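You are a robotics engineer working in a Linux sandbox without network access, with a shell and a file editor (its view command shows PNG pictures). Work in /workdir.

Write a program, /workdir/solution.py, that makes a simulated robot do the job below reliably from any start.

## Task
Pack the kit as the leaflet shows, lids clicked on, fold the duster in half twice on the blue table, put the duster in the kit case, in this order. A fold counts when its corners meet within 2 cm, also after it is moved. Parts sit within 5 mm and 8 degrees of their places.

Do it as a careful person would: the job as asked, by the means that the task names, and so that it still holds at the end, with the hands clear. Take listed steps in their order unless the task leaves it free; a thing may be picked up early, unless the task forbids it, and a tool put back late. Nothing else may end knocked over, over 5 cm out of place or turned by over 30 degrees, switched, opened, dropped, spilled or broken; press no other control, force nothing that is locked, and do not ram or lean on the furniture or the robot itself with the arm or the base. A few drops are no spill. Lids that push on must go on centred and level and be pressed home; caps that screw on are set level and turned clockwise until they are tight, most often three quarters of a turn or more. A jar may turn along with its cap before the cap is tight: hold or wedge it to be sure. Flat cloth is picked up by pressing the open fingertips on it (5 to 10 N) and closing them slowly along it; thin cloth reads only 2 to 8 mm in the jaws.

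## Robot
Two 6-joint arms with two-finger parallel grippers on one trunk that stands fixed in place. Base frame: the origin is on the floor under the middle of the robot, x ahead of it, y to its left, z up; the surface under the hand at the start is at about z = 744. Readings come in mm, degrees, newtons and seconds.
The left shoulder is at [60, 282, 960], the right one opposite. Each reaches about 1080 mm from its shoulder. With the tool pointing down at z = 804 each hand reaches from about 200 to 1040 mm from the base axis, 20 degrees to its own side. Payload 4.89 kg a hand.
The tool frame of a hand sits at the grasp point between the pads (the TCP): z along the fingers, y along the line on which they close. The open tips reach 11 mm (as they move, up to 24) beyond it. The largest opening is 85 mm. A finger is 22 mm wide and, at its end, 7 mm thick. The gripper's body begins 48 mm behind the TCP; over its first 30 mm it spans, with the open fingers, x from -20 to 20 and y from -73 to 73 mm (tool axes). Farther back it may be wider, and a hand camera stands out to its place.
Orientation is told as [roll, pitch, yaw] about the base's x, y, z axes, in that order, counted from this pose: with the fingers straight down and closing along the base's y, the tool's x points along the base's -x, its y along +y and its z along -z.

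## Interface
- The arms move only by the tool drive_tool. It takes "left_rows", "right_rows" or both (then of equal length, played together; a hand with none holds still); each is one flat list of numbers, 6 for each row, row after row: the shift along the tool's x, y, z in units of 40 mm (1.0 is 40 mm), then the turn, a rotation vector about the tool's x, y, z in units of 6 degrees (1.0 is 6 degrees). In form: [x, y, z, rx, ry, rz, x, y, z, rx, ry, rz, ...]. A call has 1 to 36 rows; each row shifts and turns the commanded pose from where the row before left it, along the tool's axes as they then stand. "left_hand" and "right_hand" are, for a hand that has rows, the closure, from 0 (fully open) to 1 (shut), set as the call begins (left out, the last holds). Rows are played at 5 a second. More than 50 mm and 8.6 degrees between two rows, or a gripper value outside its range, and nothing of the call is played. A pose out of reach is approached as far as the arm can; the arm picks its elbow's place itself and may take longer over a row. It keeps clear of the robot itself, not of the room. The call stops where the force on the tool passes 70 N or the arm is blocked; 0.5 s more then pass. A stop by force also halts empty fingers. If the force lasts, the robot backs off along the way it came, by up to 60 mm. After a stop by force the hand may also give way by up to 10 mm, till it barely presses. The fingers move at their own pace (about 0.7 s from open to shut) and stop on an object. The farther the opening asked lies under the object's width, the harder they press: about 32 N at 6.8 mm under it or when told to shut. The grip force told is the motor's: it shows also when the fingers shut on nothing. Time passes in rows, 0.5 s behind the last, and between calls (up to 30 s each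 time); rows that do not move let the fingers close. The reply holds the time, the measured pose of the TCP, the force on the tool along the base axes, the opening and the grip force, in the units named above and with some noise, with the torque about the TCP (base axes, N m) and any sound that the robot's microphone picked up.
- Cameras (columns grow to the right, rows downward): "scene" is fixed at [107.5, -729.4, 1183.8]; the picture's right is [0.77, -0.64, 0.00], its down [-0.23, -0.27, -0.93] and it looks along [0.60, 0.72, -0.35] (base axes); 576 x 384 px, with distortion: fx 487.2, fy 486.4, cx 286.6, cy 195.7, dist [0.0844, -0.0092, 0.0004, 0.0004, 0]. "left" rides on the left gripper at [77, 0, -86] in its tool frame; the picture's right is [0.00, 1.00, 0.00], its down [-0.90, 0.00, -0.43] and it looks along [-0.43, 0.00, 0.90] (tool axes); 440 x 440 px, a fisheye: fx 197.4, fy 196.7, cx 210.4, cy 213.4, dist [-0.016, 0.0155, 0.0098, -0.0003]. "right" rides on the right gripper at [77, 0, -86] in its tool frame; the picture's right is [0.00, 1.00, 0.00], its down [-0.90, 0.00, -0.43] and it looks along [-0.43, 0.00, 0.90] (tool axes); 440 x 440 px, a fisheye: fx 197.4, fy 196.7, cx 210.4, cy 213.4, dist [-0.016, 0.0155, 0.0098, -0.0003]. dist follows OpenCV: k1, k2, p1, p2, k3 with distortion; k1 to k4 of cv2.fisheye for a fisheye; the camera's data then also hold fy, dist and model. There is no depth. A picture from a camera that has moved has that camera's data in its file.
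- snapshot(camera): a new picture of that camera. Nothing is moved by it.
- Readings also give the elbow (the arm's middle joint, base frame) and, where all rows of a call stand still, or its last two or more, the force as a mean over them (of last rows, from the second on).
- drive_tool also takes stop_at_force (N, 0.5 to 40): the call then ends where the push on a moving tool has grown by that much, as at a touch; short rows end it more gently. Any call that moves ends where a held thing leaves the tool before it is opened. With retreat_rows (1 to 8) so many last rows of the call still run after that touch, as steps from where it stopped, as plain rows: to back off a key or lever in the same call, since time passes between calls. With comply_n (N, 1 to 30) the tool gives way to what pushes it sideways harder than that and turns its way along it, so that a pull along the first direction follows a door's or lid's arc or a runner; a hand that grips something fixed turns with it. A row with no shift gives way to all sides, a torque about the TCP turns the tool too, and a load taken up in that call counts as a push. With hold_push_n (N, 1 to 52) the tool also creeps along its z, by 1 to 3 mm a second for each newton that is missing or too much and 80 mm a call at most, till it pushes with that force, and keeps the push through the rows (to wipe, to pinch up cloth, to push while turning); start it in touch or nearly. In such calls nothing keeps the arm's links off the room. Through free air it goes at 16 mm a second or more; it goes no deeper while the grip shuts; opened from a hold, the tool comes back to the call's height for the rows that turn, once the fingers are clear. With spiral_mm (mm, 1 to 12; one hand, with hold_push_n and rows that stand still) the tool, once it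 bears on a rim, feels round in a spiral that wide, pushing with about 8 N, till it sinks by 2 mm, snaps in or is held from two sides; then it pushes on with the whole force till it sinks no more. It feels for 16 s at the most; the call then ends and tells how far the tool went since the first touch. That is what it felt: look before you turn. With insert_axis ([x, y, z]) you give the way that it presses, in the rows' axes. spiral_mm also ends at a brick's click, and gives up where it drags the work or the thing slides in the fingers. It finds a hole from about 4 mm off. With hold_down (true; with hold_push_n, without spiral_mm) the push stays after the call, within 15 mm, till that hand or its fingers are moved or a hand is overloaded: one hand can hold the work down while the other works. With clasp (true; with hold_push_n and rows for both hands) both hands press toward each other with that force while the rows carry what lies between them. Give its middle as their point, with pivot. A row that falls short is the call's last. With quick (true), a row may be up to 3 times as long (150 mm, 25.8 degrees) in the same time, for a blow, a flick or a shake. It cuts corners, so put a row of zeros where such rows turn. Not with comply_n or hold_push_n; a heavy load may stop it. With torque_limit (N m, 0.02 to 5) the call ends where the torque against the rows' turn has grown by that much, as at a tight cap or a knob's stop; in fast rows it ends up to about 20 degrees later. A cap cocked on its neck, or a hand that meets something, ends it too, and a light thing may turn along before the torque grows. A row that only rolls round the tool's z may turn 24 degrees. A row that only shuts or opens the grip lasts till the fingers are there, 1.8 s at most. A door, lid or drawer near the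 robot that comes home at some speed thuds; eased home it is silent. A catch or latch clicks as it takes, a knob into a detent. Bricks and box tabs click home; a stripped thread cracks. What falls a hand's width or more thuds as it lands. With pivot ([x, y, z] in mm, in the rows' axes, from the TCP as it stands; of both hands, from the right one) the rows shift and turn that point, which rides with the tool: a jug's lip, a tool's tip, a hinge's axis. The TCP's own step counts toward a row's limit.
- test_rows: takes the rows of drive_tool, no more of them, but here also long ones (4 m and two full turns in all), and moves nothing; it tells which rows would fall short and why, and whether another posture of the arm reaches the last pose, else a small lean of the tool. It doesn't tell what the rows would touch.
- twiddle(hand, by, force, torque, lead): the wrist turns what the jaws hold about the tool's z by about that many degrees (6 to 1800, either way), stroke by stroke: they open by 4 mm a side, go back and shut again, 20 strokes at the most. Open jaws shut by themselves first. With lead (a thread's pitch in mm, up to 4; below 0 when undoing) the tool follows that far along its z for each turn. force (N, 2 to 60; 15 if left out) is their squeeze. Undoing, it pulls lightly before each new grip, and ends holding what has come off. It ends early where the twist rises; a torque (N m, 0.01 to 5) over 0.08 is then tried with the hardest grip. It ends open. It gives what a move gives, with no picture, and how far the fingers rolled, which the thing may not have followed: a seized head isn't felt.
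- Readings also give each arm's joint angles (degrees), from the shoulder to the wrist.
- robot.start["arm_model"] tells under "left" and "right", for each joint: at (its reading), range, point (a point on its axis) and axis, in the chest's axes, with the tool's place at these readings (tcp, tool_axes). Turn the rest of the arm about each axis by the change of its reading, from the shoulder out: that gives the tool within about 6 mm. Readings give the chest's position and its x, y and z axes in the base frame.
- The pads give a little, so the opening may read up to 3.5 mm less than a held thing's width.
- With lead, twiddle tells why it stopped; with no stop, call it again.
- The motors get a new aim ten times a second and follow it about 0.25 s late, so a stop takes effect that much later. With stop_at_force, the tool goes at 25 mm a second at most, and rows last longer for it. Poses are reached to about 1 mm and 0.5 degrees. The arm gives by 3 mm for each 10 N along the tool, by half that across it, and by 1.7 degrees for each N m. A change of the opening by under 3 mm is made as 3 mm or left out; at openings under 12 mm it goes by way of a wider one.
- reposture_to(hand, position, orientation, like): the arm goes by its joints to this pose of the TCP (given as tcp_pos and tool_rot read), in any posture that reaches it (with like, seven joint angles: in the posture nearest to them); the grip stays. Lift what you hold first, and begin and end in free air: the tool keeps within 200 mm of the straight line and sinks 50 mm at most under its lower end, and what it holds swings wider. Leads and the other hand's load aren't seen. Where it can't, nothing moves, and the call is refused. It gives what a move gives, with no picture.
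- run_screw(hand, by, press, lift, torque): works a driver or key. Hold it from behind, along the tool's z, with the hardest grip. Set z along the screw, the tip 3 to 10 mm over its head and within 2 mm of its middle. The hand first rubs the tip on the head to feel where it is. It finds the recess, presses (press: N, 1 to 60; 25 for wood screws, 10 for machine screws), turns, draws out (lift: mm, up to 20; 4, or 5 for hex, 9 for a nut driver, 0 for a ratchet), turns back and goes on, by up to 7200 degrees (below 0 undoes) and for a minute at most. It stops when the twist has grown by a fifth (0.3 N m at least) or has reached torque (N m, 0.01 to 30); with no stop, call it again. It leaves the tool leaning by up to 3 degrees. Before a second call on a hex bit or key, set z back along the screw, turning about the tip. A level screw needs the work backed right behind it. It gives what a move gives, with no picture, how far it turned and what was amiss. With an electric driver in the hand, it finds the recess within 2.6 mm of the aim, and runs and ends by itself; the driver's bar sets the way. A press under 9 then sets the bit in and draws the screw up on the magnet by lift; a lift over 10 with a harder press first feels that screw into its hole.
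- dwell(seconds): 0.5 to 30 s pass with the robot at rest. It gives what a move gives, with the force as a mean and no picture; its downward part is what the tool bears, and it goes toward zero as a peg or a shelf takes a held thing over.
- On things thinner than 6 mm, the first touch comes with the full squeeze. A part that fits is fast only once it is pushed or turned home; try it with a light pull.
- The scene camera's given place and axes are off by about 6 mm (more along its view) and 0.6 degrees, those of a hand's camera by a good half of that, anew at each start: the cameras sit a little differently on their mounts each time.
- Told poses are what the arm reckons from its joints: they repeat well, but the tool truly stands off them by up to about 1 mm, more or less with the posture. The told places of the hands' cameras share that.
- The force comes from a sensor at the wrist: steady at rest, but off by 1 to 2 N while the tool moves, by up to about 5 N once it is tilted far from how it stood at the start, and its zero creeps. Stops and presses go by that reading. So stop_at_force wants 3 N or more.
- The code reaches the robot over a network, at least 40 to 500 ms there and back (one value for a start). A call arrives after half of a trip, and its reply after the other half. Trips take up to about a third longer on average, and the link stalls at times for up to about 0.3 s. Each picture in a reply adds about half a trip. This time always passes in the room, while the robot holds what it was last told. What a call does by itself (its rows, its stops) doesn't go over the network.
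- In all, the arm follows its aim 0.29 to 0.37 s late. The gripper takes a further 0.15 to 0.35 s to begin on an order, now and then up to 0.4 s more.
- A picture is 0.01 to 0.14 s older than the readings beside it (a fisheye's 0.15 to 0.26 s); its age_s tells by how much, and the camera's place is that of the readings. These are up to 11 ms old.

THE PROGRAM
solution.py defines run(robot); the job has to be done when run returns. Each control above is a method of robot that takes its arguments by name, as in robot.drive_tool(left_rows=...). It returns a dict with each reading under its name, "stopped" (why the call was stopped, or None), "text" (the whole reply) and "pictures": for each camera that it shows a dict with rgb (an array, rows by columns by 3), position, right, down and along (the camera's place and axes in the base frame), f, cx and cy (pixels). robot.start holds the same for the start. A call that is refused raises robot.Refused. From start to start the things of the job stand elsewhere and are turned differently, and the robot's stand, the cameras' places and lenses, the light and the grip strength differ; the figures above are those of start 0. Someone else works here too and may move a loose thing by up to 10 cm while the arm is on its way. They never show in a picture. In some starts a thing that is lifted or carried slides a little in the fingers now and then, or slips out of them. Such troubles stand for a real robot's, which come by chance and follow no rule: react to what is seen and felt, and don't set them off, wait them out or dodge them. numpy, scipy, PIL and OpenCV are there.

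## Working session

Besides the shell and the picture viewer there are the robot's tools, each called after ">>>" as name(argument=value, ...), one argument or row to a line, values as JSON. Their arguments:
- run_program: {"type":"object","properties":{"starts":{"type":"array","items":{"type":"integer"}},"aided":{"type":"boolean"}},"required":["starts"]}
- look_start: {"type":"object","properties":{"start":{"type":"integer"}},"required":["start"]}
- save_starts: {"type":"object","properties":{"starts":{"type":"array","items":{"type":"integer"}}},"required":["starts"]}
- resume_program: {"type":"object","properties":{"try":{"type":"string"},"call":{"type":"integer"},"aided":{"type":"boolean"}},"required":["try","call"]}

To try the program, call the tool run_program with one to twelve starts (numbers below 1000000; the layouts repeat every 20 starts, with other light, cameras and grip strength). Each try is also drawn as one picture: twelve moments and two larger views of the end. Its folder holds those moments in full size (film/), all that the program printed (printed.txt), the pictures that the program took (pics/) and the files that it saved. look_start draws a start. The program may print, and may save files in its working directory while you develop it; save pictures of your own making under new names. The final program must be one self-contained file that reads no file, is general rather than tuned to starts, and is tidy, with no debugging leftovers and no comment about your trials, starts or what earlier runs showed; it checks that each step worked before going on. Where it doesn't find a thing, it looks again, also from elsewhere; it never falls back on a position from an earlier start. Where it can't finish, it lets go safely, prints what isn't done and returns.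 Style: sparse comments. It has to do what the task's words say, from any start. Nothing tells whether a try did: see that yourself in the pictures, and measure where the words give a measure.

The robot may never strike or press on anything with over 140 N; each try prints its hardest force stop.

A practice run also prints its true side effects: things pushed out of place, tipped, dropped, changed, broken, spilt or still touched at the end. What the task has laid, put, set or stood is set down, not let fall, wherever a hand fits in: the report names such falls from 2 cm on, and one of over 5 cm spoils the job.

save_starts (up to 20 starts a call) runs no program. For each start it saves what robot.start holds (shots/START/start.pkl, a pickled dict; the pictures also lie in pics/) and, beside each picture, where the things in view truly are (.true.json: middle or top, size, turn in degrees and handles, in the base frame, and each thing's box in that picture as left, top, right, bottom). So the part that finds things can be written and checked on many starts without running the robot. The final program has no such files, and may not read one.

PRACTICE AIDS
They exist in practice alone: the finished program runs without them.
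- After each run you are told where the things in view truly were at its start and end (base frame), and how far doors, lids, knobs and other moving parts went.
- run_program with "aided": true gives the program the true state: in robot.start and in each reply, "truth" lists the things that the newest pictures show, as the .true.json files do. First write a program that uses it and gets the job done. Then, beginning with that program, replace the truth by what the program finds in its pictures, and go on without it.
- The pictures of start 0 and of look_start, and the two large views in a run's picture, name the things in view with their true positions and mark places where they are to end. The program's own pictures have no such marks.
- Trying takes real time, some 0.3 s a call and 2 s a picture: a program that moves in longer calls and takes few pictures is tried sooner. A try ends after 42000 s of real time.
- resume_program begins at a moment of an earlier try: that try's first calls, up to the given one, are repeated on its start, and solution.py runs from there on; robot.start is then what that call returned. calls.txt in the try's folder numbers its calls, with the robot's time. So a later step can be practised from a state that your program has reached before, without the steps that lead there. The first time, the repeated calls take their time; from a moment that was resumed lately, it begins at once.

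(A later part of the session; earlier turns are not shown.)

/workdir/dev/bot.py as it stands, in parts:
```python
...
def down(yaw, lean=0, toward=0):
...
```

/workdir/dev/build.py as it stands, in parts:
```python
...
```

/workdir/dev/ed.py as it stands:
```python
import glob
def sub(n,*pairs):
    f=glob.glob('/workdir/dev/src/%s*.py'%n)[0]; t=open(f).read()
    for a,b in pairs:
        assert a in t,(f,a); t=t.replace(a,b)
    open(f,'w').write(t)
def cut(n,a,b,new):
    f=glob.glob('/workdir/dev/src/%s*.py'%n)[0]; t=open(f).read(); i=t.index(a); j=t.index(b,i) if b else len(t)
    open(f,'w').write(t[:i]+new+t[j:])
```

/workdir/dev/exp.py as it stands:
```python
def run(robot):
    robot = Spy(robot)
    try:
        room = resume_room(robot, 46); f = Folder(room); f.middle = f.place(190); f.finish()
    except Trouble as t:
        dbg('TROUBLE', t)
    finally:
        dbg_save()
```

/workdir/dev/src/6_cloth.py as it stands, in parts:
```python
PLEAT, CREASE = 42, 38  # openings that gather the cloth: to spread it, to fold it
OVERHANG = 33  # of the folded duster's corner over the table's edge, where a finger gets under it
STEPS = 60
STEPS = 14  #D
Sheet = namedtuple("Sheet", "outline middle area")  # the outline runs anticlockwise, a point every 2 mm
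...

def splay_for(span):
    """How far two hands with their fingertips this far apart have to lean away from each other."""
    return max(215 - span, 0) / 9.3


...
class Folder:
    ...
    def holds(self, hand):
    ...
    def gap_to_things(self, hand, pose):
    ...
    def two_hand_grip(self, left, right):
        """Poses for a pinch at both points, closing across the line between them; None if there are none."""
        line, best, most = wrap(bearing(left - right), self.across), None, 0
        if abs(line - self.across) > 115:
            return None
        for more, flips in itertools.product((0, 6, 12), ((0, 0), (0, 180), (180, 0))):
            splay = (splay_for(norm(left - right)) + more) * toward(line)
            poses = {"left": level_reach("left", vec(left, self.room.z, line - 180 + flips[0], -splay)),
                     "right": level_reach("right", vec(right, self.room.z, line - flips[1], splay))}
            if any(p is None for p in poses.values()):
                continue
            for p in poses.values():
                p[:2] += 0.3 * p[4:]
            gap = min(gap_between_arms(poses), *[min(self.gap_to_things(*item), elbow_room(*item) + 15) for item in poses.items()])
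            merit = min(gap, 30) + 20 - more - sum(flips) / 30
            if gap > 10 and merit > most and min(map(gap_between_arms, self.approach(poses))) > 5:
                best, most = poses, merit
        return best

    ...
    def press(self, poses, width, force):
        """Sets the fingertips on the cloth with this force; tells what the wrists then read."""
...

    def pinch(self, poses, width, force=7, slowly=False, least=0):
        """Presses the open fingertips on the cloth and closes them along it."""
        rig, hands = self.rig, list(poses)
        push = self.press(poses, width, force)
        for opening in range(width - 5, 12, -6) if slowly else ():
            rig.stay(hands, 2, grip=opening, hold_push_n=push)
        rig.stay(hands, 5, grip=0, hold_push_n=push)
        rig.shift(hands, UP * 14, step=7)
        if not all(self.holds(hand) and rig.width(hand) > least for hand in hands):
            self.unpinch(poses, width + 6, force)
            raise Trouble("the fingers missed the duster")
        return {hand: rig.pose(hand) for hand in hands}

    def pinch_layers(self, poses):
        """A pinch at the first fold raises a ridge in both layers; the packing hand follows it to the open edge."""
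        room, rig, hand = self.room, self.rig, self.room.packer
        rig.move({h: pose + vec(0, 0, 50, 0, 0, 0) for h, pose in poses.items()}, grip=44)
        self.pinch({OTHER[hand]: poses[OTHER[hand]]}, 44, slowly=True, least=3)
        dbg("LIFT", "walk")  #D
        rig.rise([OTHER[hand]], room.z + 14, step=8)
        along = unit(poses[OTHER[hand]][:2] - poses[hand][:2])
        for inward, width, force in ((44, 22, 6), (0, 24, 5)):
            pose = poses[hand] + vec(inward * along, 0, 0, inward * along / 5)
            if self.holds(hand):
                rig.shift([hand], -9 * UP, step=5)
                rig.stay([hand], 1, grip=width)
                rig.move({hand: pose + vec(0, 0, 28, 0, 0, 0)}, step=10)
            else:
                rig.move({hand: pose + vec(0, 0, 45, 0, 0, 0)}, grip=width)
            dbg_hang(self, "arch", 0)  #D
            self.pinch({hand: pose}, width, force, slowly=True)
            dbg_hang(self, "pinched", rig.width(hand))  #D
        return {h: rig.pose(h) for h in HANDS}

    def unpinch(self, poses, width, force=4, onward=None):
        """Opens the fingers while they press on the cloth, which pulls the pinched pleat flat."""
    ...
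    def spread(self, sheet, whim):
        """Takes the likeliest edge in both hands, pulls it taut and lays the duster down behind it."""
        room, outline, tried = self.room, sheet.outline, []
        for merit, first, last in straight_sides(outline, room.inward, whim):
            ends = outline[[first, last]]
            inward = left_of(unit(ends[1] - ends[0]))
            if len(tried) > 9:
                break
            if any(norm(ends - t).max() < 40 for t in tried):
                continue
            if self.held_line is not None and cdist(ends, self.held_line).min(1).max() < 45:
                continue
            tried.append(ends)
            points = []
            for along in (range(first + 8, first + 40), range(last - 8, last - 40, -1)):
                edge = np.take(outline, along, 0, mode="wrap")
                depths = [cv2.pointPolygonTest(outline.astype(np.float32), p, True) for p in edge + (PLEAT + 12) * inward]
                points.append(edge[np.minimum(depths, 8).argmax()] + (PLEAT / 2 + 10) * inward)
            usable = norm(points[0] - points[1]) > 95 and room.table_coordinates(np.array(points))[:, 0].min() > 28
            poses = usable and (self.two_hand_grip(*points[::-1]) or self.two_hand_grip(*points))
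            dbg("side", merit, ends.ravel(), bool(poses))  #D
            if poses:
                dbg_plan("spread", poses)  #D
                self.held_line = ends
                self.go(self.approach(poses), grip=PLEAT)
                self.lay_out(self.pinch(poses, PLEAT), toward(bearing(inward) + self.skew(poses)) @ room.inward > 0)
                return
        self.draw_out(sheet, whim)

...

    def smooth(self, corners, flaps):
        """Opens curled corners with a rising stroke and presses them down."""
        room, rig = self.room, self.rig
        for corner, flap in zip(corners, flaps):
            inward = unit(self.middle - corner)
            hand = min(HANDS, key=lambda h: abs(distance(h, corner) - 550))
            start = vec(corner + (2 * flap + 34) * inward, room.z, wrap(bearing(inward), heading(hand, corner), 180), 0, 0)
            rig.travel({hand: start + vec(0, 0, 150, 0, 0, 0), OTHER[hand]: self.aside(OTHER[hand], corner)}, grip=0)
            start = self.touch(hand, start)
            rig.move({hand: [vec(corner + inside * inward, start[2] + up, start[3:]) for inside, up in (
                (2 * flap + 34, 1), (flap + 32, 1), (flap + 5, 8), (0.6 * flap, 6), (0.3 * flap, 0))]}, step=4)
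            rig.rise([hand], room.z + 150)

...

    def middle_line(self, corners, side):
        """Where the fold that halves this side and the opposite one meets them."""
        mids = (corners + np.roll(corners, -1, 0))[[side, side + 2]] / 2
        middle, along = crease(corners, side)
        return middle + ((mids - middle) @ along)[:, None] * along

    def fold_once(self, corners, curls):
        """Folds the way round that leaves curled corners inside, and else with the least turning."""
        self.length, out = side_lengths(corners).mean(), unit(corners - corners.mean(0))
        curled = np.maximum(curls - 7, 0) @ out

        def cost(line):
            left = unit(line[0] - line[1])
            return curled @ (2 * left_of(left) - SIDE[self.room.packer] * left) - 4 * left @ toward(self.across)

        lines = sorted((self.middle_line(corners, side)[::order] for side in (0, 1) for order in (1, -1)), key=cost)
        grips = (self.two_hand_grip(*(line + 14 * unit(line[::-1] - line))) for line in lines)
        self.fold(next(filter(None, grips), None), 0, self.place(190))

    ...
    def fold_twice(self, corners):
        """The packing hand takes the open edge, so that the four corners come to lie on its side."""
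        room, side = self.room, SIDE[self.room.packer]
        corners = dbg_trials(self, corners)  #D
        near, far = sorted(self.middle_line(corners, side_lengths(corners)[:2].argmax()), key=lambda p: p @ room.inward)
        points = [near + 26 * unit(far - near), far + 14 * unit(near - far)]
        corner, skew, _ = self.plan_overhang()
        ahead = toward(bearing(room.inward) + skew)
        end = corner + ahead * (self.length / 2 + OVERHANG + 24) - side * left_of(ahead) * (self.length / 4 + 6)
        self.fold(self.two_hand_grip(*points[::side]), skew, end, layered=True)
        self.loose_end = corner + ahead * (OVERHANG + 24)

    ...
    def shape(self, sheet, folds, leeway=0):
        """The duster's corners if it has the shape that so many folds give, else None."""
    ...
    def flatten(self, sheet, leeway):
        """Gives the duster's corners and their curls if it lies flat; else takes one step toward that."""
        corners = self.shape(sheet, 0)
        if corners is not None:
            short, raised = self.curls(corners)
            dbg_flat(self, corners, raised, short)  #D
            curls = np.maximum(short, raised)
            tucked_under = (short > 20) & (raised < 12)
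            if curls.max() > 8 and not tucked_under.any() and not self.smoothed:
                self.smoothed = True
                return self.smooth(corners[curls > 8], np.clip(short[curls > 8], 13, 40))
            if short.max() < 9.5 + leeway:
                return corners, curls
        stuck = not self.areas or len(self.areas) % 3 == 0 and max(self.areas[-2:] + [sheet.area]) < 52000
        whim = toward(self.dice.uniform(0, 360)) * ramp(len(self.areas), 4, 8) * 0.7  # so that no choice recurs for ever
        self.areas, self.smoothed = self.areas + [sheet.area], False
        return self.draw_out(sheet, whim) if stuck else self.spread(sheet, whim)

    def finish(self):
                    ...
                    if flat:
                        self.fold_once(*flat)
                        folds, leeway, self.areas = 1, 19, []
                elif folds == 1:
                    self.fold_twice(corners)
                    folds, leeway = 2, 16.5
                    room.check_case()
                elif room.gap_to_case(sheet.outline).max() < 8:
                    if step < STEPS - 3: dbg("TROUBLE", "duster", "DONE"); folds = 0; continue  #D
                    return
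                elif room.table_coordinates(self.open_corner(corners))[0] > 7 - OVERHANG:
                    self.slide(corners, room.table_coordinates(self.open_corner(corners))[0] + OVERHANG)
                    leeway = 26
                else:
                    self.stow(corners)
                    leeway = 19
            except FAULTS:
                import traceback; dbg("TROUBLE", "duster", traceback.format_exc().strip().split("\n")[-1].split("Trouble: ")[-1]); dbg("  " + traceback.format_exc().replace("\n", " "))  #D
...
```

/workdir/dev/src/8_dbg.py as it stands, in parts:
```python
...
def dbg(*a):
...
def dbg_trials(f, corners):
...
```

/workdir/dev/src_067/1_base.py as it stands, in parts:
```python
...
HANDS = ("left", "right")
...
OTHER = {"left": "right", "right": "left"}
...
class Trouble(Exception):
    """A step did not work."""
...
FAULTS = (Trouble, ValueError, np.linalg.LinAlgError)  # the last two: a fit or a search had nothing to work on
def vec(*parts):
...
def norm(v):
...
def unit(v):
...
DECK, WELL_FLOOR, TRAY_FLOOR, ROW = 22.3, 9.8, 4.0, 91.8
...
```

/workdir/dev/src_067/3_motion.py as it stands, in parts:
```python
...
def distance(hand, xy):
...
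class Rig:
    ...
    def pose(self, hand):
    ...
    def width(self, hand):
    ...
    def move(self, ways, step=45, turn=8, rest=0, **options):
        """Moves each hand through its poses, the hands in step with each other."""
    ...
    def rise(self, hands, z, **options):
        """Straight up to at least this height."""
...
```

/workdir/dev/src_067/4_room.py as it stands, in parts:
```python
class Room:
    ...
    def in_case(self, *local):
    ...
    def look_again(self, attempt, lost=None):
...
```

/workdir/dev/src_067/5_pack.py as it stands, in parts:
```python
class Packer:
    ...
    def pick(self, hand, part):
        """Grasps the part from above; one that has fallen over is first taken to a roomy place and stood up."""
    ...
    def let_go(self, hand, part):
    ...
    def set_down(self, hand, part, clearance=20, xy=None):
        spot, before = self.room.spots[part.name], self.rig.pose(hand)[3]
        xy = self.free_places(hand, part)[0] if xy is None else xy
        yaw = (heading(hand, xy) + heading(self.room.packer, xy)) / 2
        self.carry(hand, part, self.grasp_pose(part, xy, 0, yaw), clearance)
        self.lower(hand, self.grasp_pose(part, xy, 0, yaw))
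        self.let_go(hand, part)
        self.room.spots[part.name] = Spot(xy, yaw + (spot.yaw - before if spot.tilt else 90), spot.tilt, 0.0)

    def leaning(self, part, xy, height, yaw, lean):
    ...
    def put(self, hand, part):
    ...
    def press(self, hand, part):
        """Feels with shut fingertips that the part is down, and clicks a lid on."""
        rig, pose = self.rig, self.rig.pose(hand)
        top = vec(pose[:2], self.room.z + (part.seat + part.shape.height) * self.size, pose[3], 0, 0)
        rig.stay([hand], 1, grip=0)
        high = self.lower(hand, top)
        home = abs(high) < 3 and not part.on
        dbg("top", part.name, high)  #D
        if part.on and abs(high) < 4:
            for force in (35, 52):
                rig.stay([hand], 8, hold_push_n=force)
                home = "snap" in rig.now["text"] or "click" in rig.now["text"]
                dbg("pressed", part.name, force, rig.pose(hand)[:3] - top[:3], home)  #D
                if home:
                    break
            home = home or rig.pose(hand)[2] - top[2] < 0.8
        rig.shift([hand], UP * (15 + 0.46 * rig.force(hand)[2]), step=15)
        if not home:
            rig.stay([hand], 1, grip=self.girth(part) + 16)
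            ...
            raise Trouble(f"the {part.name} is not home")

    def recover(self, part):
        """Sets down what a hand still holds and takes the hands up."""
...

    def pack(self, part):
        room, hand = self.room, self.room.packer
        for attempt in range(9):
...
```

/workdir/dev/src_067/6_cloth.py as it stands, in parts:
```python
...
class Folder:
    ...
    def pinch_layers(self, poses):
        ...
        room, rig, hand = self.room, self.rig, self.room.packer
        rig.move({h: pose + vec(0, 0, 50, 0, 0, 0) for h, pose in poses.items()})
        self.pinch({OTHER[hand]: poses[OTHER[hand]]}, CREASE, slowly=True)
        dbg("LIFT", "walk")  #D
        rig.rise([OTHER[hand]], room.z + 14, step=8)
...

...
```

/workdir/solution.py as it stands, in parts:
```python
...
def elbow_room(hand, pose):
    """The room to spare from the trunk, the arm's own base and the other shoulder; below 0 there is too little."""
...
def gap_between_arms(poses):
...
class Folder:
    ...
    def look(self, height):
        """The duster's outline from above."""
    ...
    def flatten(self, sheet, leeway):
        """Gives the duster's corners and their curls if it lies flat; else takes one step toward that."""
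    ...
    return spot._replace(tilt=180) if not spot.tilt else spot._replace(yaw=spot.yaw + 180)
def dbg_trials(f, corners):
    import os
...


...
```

```bash
cd /workdir/dev; cat src/2_vision.py; grep -h "^top " ../runs/06[2-8]*/log.txt | awk '{n=$2 (NF>3?$3:""); v=$NF; c[n]++; if(!(n in lo)||v<lo[n])lo[n]=v; if(!(n in hi)||v>hi[n])hi[n]=v} END{for(n in c)print n,c[n],lo[n],hi[n]}'; grep -B12 "the cap is not home" ../runs/068_start229/log.txt | cut -c1-170;  grep -B12 "bottle does not go in" ../runs/068_start230/log.txt | cut -c1-170
```

```text
def pixels(image, uv, blend=cv2.INTER_LINEAR):
    flat = np.resize(uv.astype(np.float32), (uv.size // 2048 + 1, 1024, 2))
    out = cv2.remap(image, flat, None, blend)
    return out.reshape(-1, *image.shape[2:])[:uv.size // 2].reshape(uv.shape[:-1] + image.shape[2:])


class Camera:
    """What is learnt about a hand's camera: the error of its mount and the table's tint in it."""

    def __init__(self):
        self.error = np.zeros(6)
        self.tint = None

    def learn_tint(self, views):
        """The table is what looks bluer than the grey of the gripper's body."""
        chroma = np.vstack([v.chroma[20:230:3, 60:360:3].reshape(-1, 2) for v in views])
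        warm, green = (chroma - np.median([v.chroma[360:400, 160:270] for v in views], (0, 1, 2))).T
        blue = chroma[(warm < -0.15) & (green < 0.1)]
        if len(blue) < 300:
            raise Trouble("the blue table is not in view")
        self.tint = np.median(blue, 0)
        for v in views:
            v.colours = None


class View:
    """A fisheye picture, with the pose of the tool and the boxes on it that block the sight."""

    def __init__(self, picture, camera, tool, boxes):
        self.rgb = np.asarray(picture["rgb"], np.float32)
        self.grey = self.rgb.mean(2)
        self.blue = 120 * (self.rgb[..., 2] - self.rgb[..., 0]) / (self.grey + 6)
        self.camera, self.tool, self.boxes = camera, tool, boxes
        u, _, vt = np.linalg.svd(np.array([picture[k] for k in ("right", "down", "along")], float).T)
        self.told = vec(picture["position"]), u @ vt
        self.focal, self.centre = vec(picture["f"], picture["fy"]), vec(picture["cx"], picture["cy"])
        self.lens = vec(vec(picture["dist"])[::-1], 1)
        self.log = np.log(cv2.GaussianBlur(self.rgb, (0, 0), 0.7) + 6)
        r, g, b = self.log.transpose(2, 0, 1)
        self.chroma, self.light = np.dstack([r - b, g - (r + b) / 2]), g
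        self.colours = None

    @property
    def eye(self):
        return self.told[0] + self.told[1] @ self.camera.error[:3]

    def project(self, points):
        q = (points - self.eye) @ self.told[1] @ spin(self.camera.error[3:])
        off = norm(q[..., :2]) + 1e-9
        angle = np.minimum(np.arctan2(off, q[..., 2]), 1.5)
        return q[..., :2] * (angle * np.polyval(self.lens, angle ** 2) / off)[..., None] * self.focal + self.centre

    def sees(self, points):
        seen = norm(self.project(points) - self.centre) < 207
        eye = (self.eye - self.tool[0]) @ self.tool[1]
        ray = (points - self.eye) @ self.tool[1] + 1e-9
        for low, high in self.boxes:
            a, b = (low - eye) / ray, (high - eye) / ray
            seen &= np.minimum(a, b).max(-1) > np.minimum(np.maximum(a, b).min(-1), 1)
        return seen

    def colour(self, name, points):
        """How much the points look like the named colour, from 0 to 1."""
        if self.colours is None:
            warm, green = (self.chroma - self.camera.tint).transpose(2, 0, 1)
            table = ramp(abs(warm), 0.2, 0.09) * ramp(abs(green), 0.14, 0.07)
            light = self.light - np.median(self.light[table >= min(0.9, table.max())])
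            grey = ramp(warm, 0.09, 0.2) * ramp(warm, 0.7, 0.5) * ramp(green, 0.2, 0.12)
            brown = ramp(warm, 0.38, 0.58) * ramp(green, 0.27, 0.18)
            white = grey * ramp(light, -0.35, 0.15)
            teal = ramp(green, 0.07, 0.16) * ramp(warm, 0.4, 0.2)
            self.colours = {
                "table": table * ramp(light, -1.2, -0.8), "grey": grey, "white": white,
                "black": grey * ramp(light, 0.55, -0.2), "brown": brown * ramp(light, 1.2, -0.2),
                "wood": brown * ramp(light, -1.2, -0.05), "bottle": np.maximum(teal, 0.6 * white),
                "yellow": ramp(warm, 0.45, 0.85) * ramp(green, 0.05, 0.18)}
        return pixels(self.colours[name].astype(np.float32), self.project(points))

    def edges(self, points, tangents, kind, reach):
        """The strongest edge across an outline at each point: its pixel, normal and weight."""
        uv = self.project(points)
        along = unit(self.project(points + tangents / 2) - uv)
        normal = left_of(along)
        steps = np.arange(-reach - 1.25, reach + 1.3, 0.25)
        line = uv[:, None] + normal[:, None] * steps[:, None]
        image = {"hole": self.grey, "pad": self.grey, "case": self.blue, "part": self.rgb}[kind]
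        profile = sum(pixels(image, line + k * along[:, None], cv2.INTER_CUBIC) for k in (-1, 0, 1))
        slope = ndimage.gaussian_filter1d(profile, 2.4, axis=1, order=1, mode="nearest") * 4 / 3
        slope = norm(slope) / 1.7 if kind == "part" else slope
        best = slope[:, 5:-5].argmax(1) + 5
        a, b, c = (slope[np.arange(len(uv)), best + k] for k in (-1, 0, 1))
        shift = steps[best] + np.clip((a - c) / np.minimum(a - 2 * b + c, -1e-9), -1, 1) / 8
        return uv + normal * shift[:, None], normal, ramp(b, 1, 6) * (b >= np.maximum(a, c))


Outline = namedtuple("Outline", "view points tangents kind")


def silhouette(cloud, eye, count):
    """The shadow that an eye's rays cast of a cloud on the plane z = 0: its points and normals."""
    flat = eye[:2] + (cloud[:, :2] - eye[:2]) * eye[2] / (eye[2] - cloud[:, 2:])
    hull = flat[cv2.convexHull(flat.astype(np.float32), returnPoints=False).ravel()]
    centre, rays = (hull.min(0) + hull.max(0)) / 2, toward(np.arange(count) * 360 / count)
    normal = left_of(unit(hull - np.roll(hull, -1, 0)))
    nearness = rays @ normal.T / (((hull - centre) * normal).sum(1) + 1e-9)
    return at_height(centre + rays / nearness.max(1)[:, None], 0), at_height(normal[nearness.argmax(1)], 0)


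def trace(view, shape, foot, yaw, size, tilt=0):
    points, normals = silhouette(shape.cloud(size, yaw, tilt), view.eye - foot, 48)
    return Outline(view, foot + points, np.cross(UP, normals), shape.kind)


def fit(model, guess, spread, reaches=(4, 2.5, 1.5)):
    """Moves model(x), a list of outlines, onto the pictures' edges. Gives x and the share that fits."""
    guess, spread = vec(guess), vec(spread)
    x = guess.copy()
    for reach in reaches:
        outlines = model(x)
        seen = vec(*[o.view.sees(o.points) | (o.kind == "pad") for o in outlines])
        found = [o.view.edges(o.points, o.tangents, o.kind, reach) for o in outlines]
        edge, normal, weight = (np.concatenate(column) for column in zip(*found))

        def gaps(at):
            return ((np.vstack([o.view.project(o.points) for o in model(at)]) - edge) * normal).sum(1)

        start = gaps(x)
        slopes = np.stack([(gaps(x + d) - start) * 100 for d in np.eye(len(x)) / 100], 1)
        step, prior = 0 * x, 0.3 / spread ** 2
        for tolerance in reach / vec(1.5, 2, 3, 4, 5, 5):
            w = seen * weight / (1 + ((start + slopes @ step) / tolerance) ** 2) ** 2
            step = np.linalg.solve(slopes.T * w @ slopes + np.diag(prior), prior * (guess - x) - slopes.T * w @ start)
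        x = x + step
    return x, (seen * weight * (abs(gaps(x)) < 0.8)).sum() / max(seen.sum(), 0.3 * len(seen))


def fit_solid(view, shape, foot, yaw, size, tilt):
    """Place and yaw of a solid, and the share of its outline that fits."""
    x, share = fit(lambda x: [trace(view, shape, vec(x[:2], foot[2]), x[2], x[3] / 100, tilt)],
                   vec(foot[:2], yaw, size * 100), (10, 10, 10, 0.5))
    return x[:3], share


def pad_outline(view):
    """The silhouette of the open fingers' pads."""
    points, tangents = [], []
    for side in (-1, 1):
        corners = np.array([[9.55, 49.1, 8.3], [9.55, 42.1, 8.3], [-9.55, 42.1, 8.3], [-9.55, 42.1, -24]]) * (1, side, 1)
        for a, b in zip(corners, corners[1:]):
            points += [a + (b - a) * t for t in np.linspace(0.25, 0.75, 12)]
            tangents += [unit(b - a) * side] * 12
    tcp, axes = view.tool
    return Outline(view, tcp + np.array(points) @ axes.T, np.array(tangents) @ axes.T, "pad")


def find_pads(views):
    """Shifts the camera on its mount until the fingers are where its pictures have them."""
    view, points, tangents, _ = pad_outline(views[0])
    grey = np.mean([v.grey for v in views], 0)
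    normal = left_of(unit(view.project(points + tangents) - view.project(points)))
    shifts = grid((-10, -12, -15), (10, 12, 15), 1.25).reshape(-1, 3)
    uv = view.project(points - (shifts @ view.told[1].T)[:, None])
    contrast = np.clip(pixels(grey, uv + 1.5 * normal) - pixels(grey, uv - 1.5 * normal), -25, 25)
    view.camera.error[:3] += shifts[contrast.mean(1).argmax()]


def mosaic(views, colour, points):
    """A colour's strength at the points in each view, NaN where the view does not see them."""
    return np.array([np.where(v.sees(points), v.colour(colour, points), np.nan) for v in views])


def mean_seen(values, axis=0, unseen=0.0):
    count = np.isfinite(values).sum(axis)
    return np.where(count > 0, np.nansum(values, axis) / np.maximum(count, 1), unseen)


def search_case(views, middle, z, sizes):
    """The grey rectangle with table all round it: place, yaw (but for quarter turns) and size."""
    step = 5
    points = at_height(grid(middle - 750, middle + 750, step), z)
    image = mean_seen(mosaic(views, "grey", points) - mosaic(views, "table", points)).astype(np.float32)
    best = (-np.inf,)
    for yaw in range(0, 180, 3):
        places = (points[..., :2] - middle) @ spin(0, 0, yaw)[:2, :2].T
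        turned = pixels(image, (places[..., ::-1] + 750) / step)
        for size in sizes:
            boxes = [2 * np.round(CASE.half[::-1] * size / step - 0.5).astype(int) + 1 + k for k in (-6, 0, 6)]
            inner, edge, outer = (cv2.boxFilter(turned, -1, tuple(map(int, b)), normalize=False) for b in boxes)
            score = (2 * edge - inner - outer) / (boxes[2].prod() - boxes[0].prod())
            best = max(best, (score.max(), *(middle + places.reshape(-1, 2)[score.argmax()]), yaw, size))
    if best[0] < 0.4:
        raise Trouble("the case is not in view")
    return vec(best[1:])


Spot = namedtuple("Spot", "xy yaw tilt floor")  # floor: height over the table of what it rests on


def likeness(views, colour, cloud, feet, on_table):
    """How well a solid at each of the feet explains the views: its colour inside, another one around it."""
    scores, weights = [], []
    for v in views:
        eye = v.eye - feet.mean(0)
        points, normals = silhouette(cloud, eye, 24)
        rim, ring = (feet[:, None] + points + k * normals * (1.5 + norm(eye) / 130) for k in (-1, 1))
        inside = mosaic([v], colour, np.hstack([rim, feet[:, None] + (points[::2] + points.mean(0)) / 2]))[0]
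        if on_table:
            around = 0.7 * mosaic([v], colour, ring)[0] + 0.3 * (1 - v.colour("table", ring))
            scores.append(mean_seen(inside, 1) - mean_seen(around, 1))
        else:
            step = abs(pixels(v.log, v.project(rim)) - pixels(v.log, v.project(ring))).max(-1)
            scores.append(np.sqrt(mean_seen(inside, 1)) * mean_seen(np.where(v.sees(ring), np.tanh(4 * step), np.nan), 1))
        weights.append((np.isfinite(inside).mean(1) > 0.8) / norm(eye) ** 4)
    return (np.array(scores) * weights).sum(0) / (np.sum(weights, 0) + 1e-20)


def best_match(views, part, places, z, size, tilt=0, floor=0.0):
    """The part's likeliest spot among the places, and how likely it is."""
    views = sorted(views, key=lambda v: norm(v.eye[:2] - places[0]))[:4]
    yaws = range(0, 360, 15) if tilt else [0] if part.shape.round else range(0, 180, 10)
    scores = np.array([likeness(views, part.colour, part.shape.cloud(size, yaw, tilt), at_height(places, z + floor),
                                floor == 0) for yaw in yaws])
    turn, place = np.unravel_index(scores.argmax(), scores.shape)
    return Spot(places[place], yaws[turn], tilt, floor), scores.max()


def matches(views, part, places, z, size, tilt=0, floor=0.0):
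    """The best match in each patch of places that have the part's colour, the best one first."""
    height = part.shape.cloud(size, 0, tilt)[:, 2].max()
    column = at_height(places, z + floor)[:, None] + UP * height * vec(0.1, 0.4, 0.7)[:, None]
    likely = places[mean_seen(mosaic(views, part.colour, column)).mean(1) > 0.25]
    patch = np.unique(likely // 80, axis=0, return_inverse=True)[1].ravel()
    found = [best_match(views, part, likely[patch == n], z, size, tilt, floor) for n in set(patch)]
    return sorted(found, key=lambda f: -f[1])


def search_parts(views, parts, places, z, size):
    """Finds the upright parts among the places, no two at the same one."""
    sites, best = [], {}
    for row, part in enumerate(parts):
        for spot, score in matches(views, part, places, z, size):
            site = next((i for i, s in enumerate(sites) if norm(s - spot.xy) < 30), len(sites))
            if site == len(sites):
                sites.append(spot.xy)
            best.setdefault((row, site), (spot, score))
    gain = np.zeros((len(parts), len(sites)))
    for key, (_, score) in best.items():
        gain[key] = score * (score > 0.35)
    return {parts[r].name: best[r, s] for r, s in zip(*linear_sum_assignment(-gain ** 2)) if gain[r, s]}
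cap 70 -0.28 5.97
blackjar 71 -1.39 8.14
blacklid 70 -1.39 1.6
brownjar 70 -1.49 0.49
brush 68 -1.67 0.24
brownlid 69 -0.77 1.68
bottle 69 -1.08 0.73
spiral cap [-1.36 -1.09  5.41]
    430.4 hold_push=10.00 spiral_mm=6.00 r [772.6, -443.9, 848.4] [0.0, 0.9, -55.9] F[2.7, 0.9, 8.5] w23.5 the right tool went since the first touch: [-0.3, -5.2, 0.2]
spiral cap [-2.13 -5.51  5.51]
    432.3 right_han=0.61 r [772.4, -444.1, 848.4] [0.0, 0.9, -55.9] F[0.4, 0.6, 0.1] w32.8
    433.5 r [772.4, -442.9, 879.1] [-0.5, 1.0, -55.9] F[-0.3, 0.4, 0.3] w32.8
    435.2 right_han=1.00 r [771.4, -443.2, 879.1] [-0.5, 1.0, -55.9] F[-0.4, -0.1, 0.3] w0.0
    437.4 stop_at_f=4.00 r [772.9, -442.9, 865.5] [-0.2, 0.8, -55.9] F[-0.2, 0.1, 2.3] w0.0 stopped in row 8 (right hand): the force on the tool changed by as much as was
top cap 5.57
    438.7 r [772.0, -443.0, 880.9] [-0.3, 0.8, -55.9] F[0.2, 0.1, 0.0] w0.0
    440.4 right_han=0.53 r [772.0, -442.9, 880.9] [-0.3, 0.8, -55.9] F[0.5, 0.2, 0.2] w40.0
    442.6 stop_at_f=6.00 r [772.2, -443.1, 848.9] [-0.1, -0.2, -55.9] F[0.6, -0.2, 0.3] w40.0
    444.2 right_han=0.84 r [772.4, -442.8, 850.8] [0.1, -0.3, -55.9] F[1.3, 0.6, 3.9] w25.3
TROUBLE cap the cap is not home
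    327.1 r [664.2, 41.3, 863.5] [0.1, -0.1, 27.3] F[-0.1, 0.2, -0.2] w56.0
  #39 right
PICK right bottle [-0.88 -0.28] 0.72 0.6
    331.9 stop_at_f=6.00 r [664.5, 42.0, 792.3] [0.1, -0.1, 26.8] F[-0.2, 0.0, -0.2] w56.0
    333.6 right_han=0.70 r [664.6, 41.9, 792.7] [0.1, -0.1, 26.8] F[0.2, -0.5, 0.5] w34.6
    338.8 r [781.2, -245.4, 889.8] [-0.1, -0.2, -47.5] F[-0.2, 1.0, -1.2] w34.6
  #40 right
track [ 1.99 -0.55  1.06] 0.74
HELD bottle [ 4.09  0.72 19.  ] 2
    341.1 r [780.5, -246.0, 856.0] [0.0, -0.2, -46.5] F[-0.2, 0.3, -1.1] w34.6
    343.9 stop_at_f=4.00 r [780.6, -246.0, 834.4] [-0.1, -0.2, -46.5] F[-0.2, -0.1, 0.5] w34.6 stopped in row 10 (right hand): the force on the tool changed by as much as
high bottle 31.71
TROUBLE bottle the bottle does not go in
```

```bash
cd /workdir/dev; cp -r src src_068; python3 - <<'E'
from ed import *
sub('5',
('''        self.let_go(hand, part)
        self.press(hand, part)
''','''        self.let_go(hand, part)
'''),
('''        home = abs(high) < 3 and not part.on
        dbg("top", part.name, high)  #D
        if part.on and abs(high) < 4:
''','''        dbg("top", part.name, high)  #D
        if high < -2.8:
            raise Trouble(f"the {part.name} is not in its place")
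        home = high < 3 and not part.on
        if part.on and high < 4:
'''))
cut('5','    def pack(self, part):',None,'''    def fetch(self, part, attempt):
        """Gets the part into the packing hand; the other hand brings it nearer where that is needed."""
        room, hand = self.room, self.room.packer
        if attempt:
            self.recover(part)
            room.look_again(attempt, part)
        if part.name not in room.spots:
            raise Trouble(f"the {part.name} was not found")
        own, other = (distance(h, room.spots[part.name].xy) for h in (hand, OTHER[hand]))
        self.pick(OTHER[hand] if own > max(890, other) or other < 300 else hand, part)
        if self.holder != hand or self.pitch:
            self.set_down(self.holder, part)
            self.pick(hand, part)

    def pack(self, part):
        """A part that is lost right over its place may have dropped in, which is felt for before it is looked for."""
        rig, room, hand, dropped_in = self.rig, self.room, self.room.packer, False
        for attempt in range(12):
            try:
                if dropped_in:
                    above = room.z + (part.seat + part.shape.height) * self.size + 30
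                    rig.rise([hand], above, step=15)
                    rig.move({hand: vec(room.in_case(part.along, ROW), above, rig.pose(hand)[3], 0, 0)}, step=15)
                else:
                    self.fetch(part, attempt)
                    self.put(hand, part)
                self.press(hand, part)
                room.packed.append(part.name)
                return
            except FAULTS as trouble:
                reason = trouble
                dbg("TROUBLE", part.name, trouble)  #D
                at_place = norm(rig.pose(hand)[:2] - room.in_case(part.along, ROW)) < 25
                dropped_in = at_place and not dropped_in and not self.holds(hand, part)
        self.recover(part)
        raise reason
''')
sub('6',
('''        rig.move({h: pose + vec(0, 0, 50, 0, 0, 0) for h, pose in poses.items()}, grip=44)
        self.pinch({OTHER[hand]: poses[OTHER[hand]]}, 44, slowly=True, least=3)
''','''        rig.move({h: pose + vec(0, 0, 50, 0, 0, 0) for h, pose in poses.items()})
        self.pinch({OTHER[hand]: poses[OTHER[hand]]}, CREASE, slowly=True, layered=True)
'''),
('''            self.pinch({hand: pose}, width, force, slowly=True)
''','''            self.pinch({hand: pose}, width, force, slowly=True, layered=True)
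'''),
('slowly=False, least=0):','slowly=False, layered=False):'),
('''        if not all(self.holds(hand) and rig.width(hand) > least for hand in hands):
            self.unpinch(poses, width + 6, force)
''','''        if not all(self.holds(hand) and rig.width(hand) > FOUR_LAYERS * layered for hand in hands):
            dbg("WIDTH", [rig.width(hand) for hand in HANDS])  #D
            self.unpinch(poses, 2 * width if layered else width + 6, force)
'''),
('OVERHANG = 33','FOUR_LAYERS = 2.95  # the least that they read in the jaws\nOVERHANG = 33'),
('        corners = dbg_trials(self, corners)  #D\n',''),
('''    def smooth(self, corners, flaps):
        """Opens curled corners with a rising stroke and presses them down."""
        room, rig = self.room, self.rig
        for corner, flap in zip(corners, flaps):
            inward = unit(self.middle - corner)
''','''    def smooth(self, corners, shortfalls):
        """Presses curled corners down; those that have flapped over are first opened with a rising stroke."""
        room, rig = self.room, self.rig
        for corner, short in zip(corners, shortfalls):
            inward, flap, low = unit(self.middle - corner), np.clip(short, 13, 40), np.interp(short, (10, 13), (9, 2))
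'''),
('(2 * flap + 34, 1), (flap + 32, 1), (flap + 5, 8)','(2 * flap + 34, low), (flap + 32, low), (flap + 5, 8)'),
('np.clip(short[curls > 8], 13, 40))','short[curls > 8])'),
('STEPS = 60\nSTEPS = 14  #D','STEPS = 100\nSTEPS = 45  #D'),
('''                    if step < STEPS - 3: dbg("TROUBLE", "duster", "DONE"); folds = 0; continue  #D
''','''                    dbg("TROUBLE", "duster", "DONE")  #D
'''))
E
grep -n "def finish" -A42 src/6_cloth.py; cat shp.py; python3 shp.py 2s 62 63 65 67 68 | cut -c1-150
```

```text
621:    def finish(self):
622-        """Looks before each step, and begins anew where the duster is not as the last step should have left it."""
623-        room, folds, leeway, upset = self.room, 0, 0, False
624-        for step in range(STEPS):
625-            try:
626-                if upset:
627-                    self.put_down()
628-                sheet, upset = self.look(180 if folds else 240), False
629-                corners = self.shape(sheet, folds, leeway + step / 20) if folds else None
630-                if corners is None:
631-                    folds = 0
632-                    flat = self.flatten(sheet, step / 20)
633-                    if flat:
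634-                        self.fold_once(*flat)
635-                        folds, leeway, self.areas = 1, 19, []
636-                elif folds == 1:
637-                    self.fold_twice(corners)
638-                    folds, leeway = 2, 16.5
639-                    room.check_case()
640-                elif room.gap_to_case(sheet.outline).max() < 8:
641-                    dbg("TROUBLE", "duster", "DONE")  #D
642-                    return
643-                elif room.table_coordinates(self.open_corner(corners))[0] > 7 - OVERHANG:
644-                    self.slide(corners, room.table_coordinates(self.open_corner(corners))[0] + OVERHANG)
645-                    leeway = 26
646-                else:
647-                    self.stow(corners)
648-                    leeway = 19
649-            except FAULTS:
650-                import traceback; dbg("TROUBLE", "duster", traceback.format_exc().strip().split("\n")[-1].split("Trouble: ")[-1]); dbg("  " + traceback.format_exc().replace("\n", " "))  #D
651-                upset = True
652-        raise Trouble("the duster is not folded and in the case")
"""shp.py FOLDS RUN.. : outline features against the true corner gaps"""
import glob,re,sys
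F=sys.argv[1]; rows=[]
for d in sorted(sum([glob.glob('/workdir/runs/%03d_*'%int(r)) for r in sys.argv[2:]],[])):
    L=open(d+'/log.txt').read().split('\n'); plan=None
    for i,l in enumerate(L):
        if l.startswith('PLAN'): plan=l.split()[1]
        if l.startswith('TROUBLE'): plan=None
        if l.startswith('SHAPE '+F[0]):
            s=L[i-1]; dd=sorted(int(x) for x in re.findall(r'\d\d:(\d+)',s))
            n=[[round(float(x),1) for x in g.split()] for g in re.findall(r'\[([^\[\]]*?)\]',l)]; ln=float(l.split()[-1]); W=[ln/2,ln/2,ln*(3-int(F[0]))/2,ln*(3-int(F[0]))/2]
            if dd and plan==('stow' if F=='2s' else 'fold'): rows.append((dd[1] if F=='1' else dd[-1],d[14:].replace('_start','/')+'/'+s.split()[1],'area %.1f'%(100*int(s.split()[3])/W[0]/W[2]-100),'sides',[round(x-w) for x,w in zip(sorted(n[0]),W)],'miss',round(max(n[2])),'ex',[round(x-w) for x,w in zip(n[3],W[1:3])]))
            plan=None
for r in sorted(rows): print(*[str(x).replace(', ',',') for x in r])
6 067/220/8 area 0.5 sides [0,0,1,2] miss 5 ex [3,3]
7 062/108/8 area 1.7 sides [-2,1,2,5] miss 5 ex [4,5]
7 065/143/9 area 0.7 sides [0,0,1,1] miss 4 ex [3,4]
8 065/126/8 area 0.6 sides [-2,0,1,3] miss 6 ex [1,4]
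8 065/143/20 area 0.9 sides [0,0,1,2] miss 4 ex [3,4]
8 068/235/10 area -0.5 sides [-3,0,0,3] miss 5 ex [2,3]
9 062/110/8 area 1.6 sides [-2,1,3,4] miss 6 ex [5,5]
9 065/116/7 area 1.5 sides [-1,1,1,4] miss 4 ex [3,5]
9 067/215/16 area 0.5 sides [0,1,1,1] miss 4 ex [2,3]
10 062/107/8 area 1.2 sides [0,0,2,3] miss 5 ex [3,4]
10 062/112/19 area 2.9 sides [0,1,1,7] miss 6 ex [4,7]
10 067/219/15 area 2.6 sides [0,2,2,5] miss 8 ex [4,6]
10 067/223/8 area 4.0 sides [1,1,5,6] miss 4 ex [3,10]
11 062/106/9 area 3.2 sides [1,2,3,4] miss 4 ex [3,6]
11 062/108/16 area 1.5 sides [0,1,1,3] miss 6 ex [4,5]
11 062/114/14 area 1.8 sides [-1,2,2,4] miss 6 ex [3,5]
11 063/125/17 area 3.5 sides [0,3,3,5] miss 9 ex [5,6]
11 065/122/8 area 2.3 sides [1,2,3,3] miss 6 ex [4,4]
11 065/130/8 area 3.1 sides [1,1,2,7] miss 7 ex [3,7]
11 065/131/17 area 3.5 sides [1,2,2,6] miss 7 ex [4,7]
11 067/215/8 area 2.5 sides [0,1,1,6] miss 6 ex [3,6]
12 062/104/9 area 2.8 sides [0,0,2,7] miss 6 ex [2,8]
12 065/128/8 area 1.5 sides [0,1,2,2] miss 4 ex [3,4]
12 067/224/7 area 1.0 sides [-2,1,2,2] miss 4 ex [3,4]
13 062/113/9 area 2.5 sides [0,2,4,4] miss 8 ex [5,5]
13 062/115/9 area 1.6 sides [-1,1,2,4] miss 7 ex [2,5]
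13 067/213/8 area 2.9 sides [1,1,2,5] miss 6 ex [4,7]
13 067/222/8 area 0.5 sides [-1,0,1,2] miss 5 ex [4,4]
16 062/105/8 area 2.0 sides [0,2,2,4] miss 6 ex [3,5]
16 065/126/19 area 0.5 sides [0,1,1,1] miss 4 ex [2,3]
17 063/127/13 area 2.3 sides [0,0,3,6] miss 6 ex [2,7]
17 065/134/20 area 2.3 sides [-1,1,2,7] miss 6 ex [2,7]
17 065/161/8 area 1.2 sides [-2,1,1,10] miss 16 ex [2,13]
17 067/221/8 area 2.0 sides [0,1,2,3] miss 7 ex [5,5]
18 063/117/22 area 2.4 sides [-1,0,4,6] miss 6 ex [2,7]
19 062/111/12 area 2.9 sides [-7,0,8,12] miss 13 ex [7,11]
19 063/119/23 area 0.2 sides [-4,-1,2,5] miss 5 ex [0,5]
21 062/106/18 area 1.6 sides [0,0,3,3] miss 6 ex [2,6]
21 067/224/17 area 2.9 sides [-1,1,2,7] miss 6 ex [3,9]
22 063/141/20 area 2.3 sides [1,1,2,4] miss 7 ex [4,5]
23 065/124/9 area 3.2 sides [1,1,4,5] miss 6 ex [2,6]
```

```bash
cd /workdir/dev; python3 - <<'E'
from ed import *
sub('6',
('room, folds, leeway, upset = self.room, 0, 0, False','room, folds, leeway, faults = self.room, 0, 0, 0'),
('                if upset:\n','                if faults:\n'),
('sheet, upset = self.look(180 if folds else 240), False','sheet, lenience = self.look(180 if folds else 240), 3 * step / STEPS'),
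('leeway + step / 20) if folds else None','leeway + lenience) if folds and faults < 3 else None'),
('self.flatten(sheet, step / 20)','self.flatten(sheet, lenience)'),
('''                    leeway = 19
            except''','''                    leeway = 19
                faults = 0
            except'''),
('                upset = True\n','                faults += 1\n'),
('STEPS = 45  #D\n',''))
cut('8','def dbg_trials',None,'')
E
cd ..; python3 dev/build.py final; cat > dev/lint.py <<'E'
import ast,re,builtins,symtable
t=open('/workdir/solution.py').read(); tree=ast.parse(t)
words=re.findall(r'\w+',t)
from collections import Counter; c=Counter(words)
for n in ast.walk(tree):
    if isinstance(n,(ast.FunctionDef,ast.ClassDef)) and c[n.name]<2 and not n.name.startswith('__'): print('unused',n.name)
    if isinstance(n,ast.FunctionDef):
        loads={m.id for m in ast.walk(n) if isinstance(m,ast.Name) and isinstance(m.ctx,ast.Load)}
        for v in {m.id for m in ast.walk(n) if isinstance(m,ast.Name) and isinstance(m.ctx,ast.Store)}|{a.arg for a in n.args.args}:
            if v not in loads and v!='_': print('unused local',n.name,v)
top=symtable.symtable(t,'s','exec'); G={s.get_name() for s in top.get_symbols() if s.is_assigned() or s.is_imported() or s.is_namespace()}
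for g in G:
    if c[g]<2: print('unused global',g)
def walk(tb):
    for s in tb.get_symbols():
        if s.is_global() and s.get_name() not in G and not hasattr(builtins,s.get_name()): print('undefined',tb.get_name(),s.get_name())
    for ch in tb.get_children(): walk(ch)
walk(top)
st={m.attr for m in ast.walk(tree) if isinstance(m,ast.Attribute) and isinstance(m.ctx,ast.Store)}; ld={m.attr for m in ast.walk(tree) if isinstance(m,ast.Attribute) and isinstance(m.ctx,ast.Load)}
print('attrs never read',st-ld); print('long lines',[(i+1,len(l)) for i,l in enumerate(t.split('\n')) if len(l)>128])
E
python3 dev/lint.py; grep -n "dbg\|tag(\|tumble\|TRUTH" solution.py
```

```text
1705 lines
unused run
unused local spread merit
unused local middle_line self
unused global run
attrs never read set()
long lines [(1261, 131)]
```

```bash
cd /workdir/dev; sed -n 1261p ../solution.py; python3 - <<'E'
from ed import *
t=open('src/6_cloth.py').read()
i=t.index('    def middle_line'); j=t.index('    def fold_once')
body=t[i:j]; t=t[:i]+t[j:]
body=''.join(l[4:] if l.startswith('    ') else l for l in body.splitlines(True)).replace('(self, ','(')
t=t.replace('def splay_for(span):',body+'\ndef splay_for(span):').replace('self.middle_line','middle_line')
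open('src/6_cloth.py','w').write(t)
sub('6',('for merit, first, last in straight_sides','for _, first, last in straight_sides'),('dbg("side", merit,','dbg("side", _,'),
('''            gap = min(gap_between_arms(poses), *[min(self.gap_to_things(*item), elbow_room(*item) + 15) for item in poses.items()])
''','''            gap = min(gap_between_arms(poses),
                      *[min(self.gap_to_things(*item), elbow_room(*item) + 15) for item in poses.items()])
'''))
E
cd ..; python3 dev/build.py final; python3 dev/lint.py; python3 -c "import solution"; rm -rf __pycache__; cp solution.py dev/final_069.py
```

```text
            gap = min(gap_between_arms(poses), *[min(self.gap_to_things(*item), elbow_room(*item) + 15) for item in poses.items()])
1707 lines
unused run
unused global run
attrs never read set()
long lines []
```

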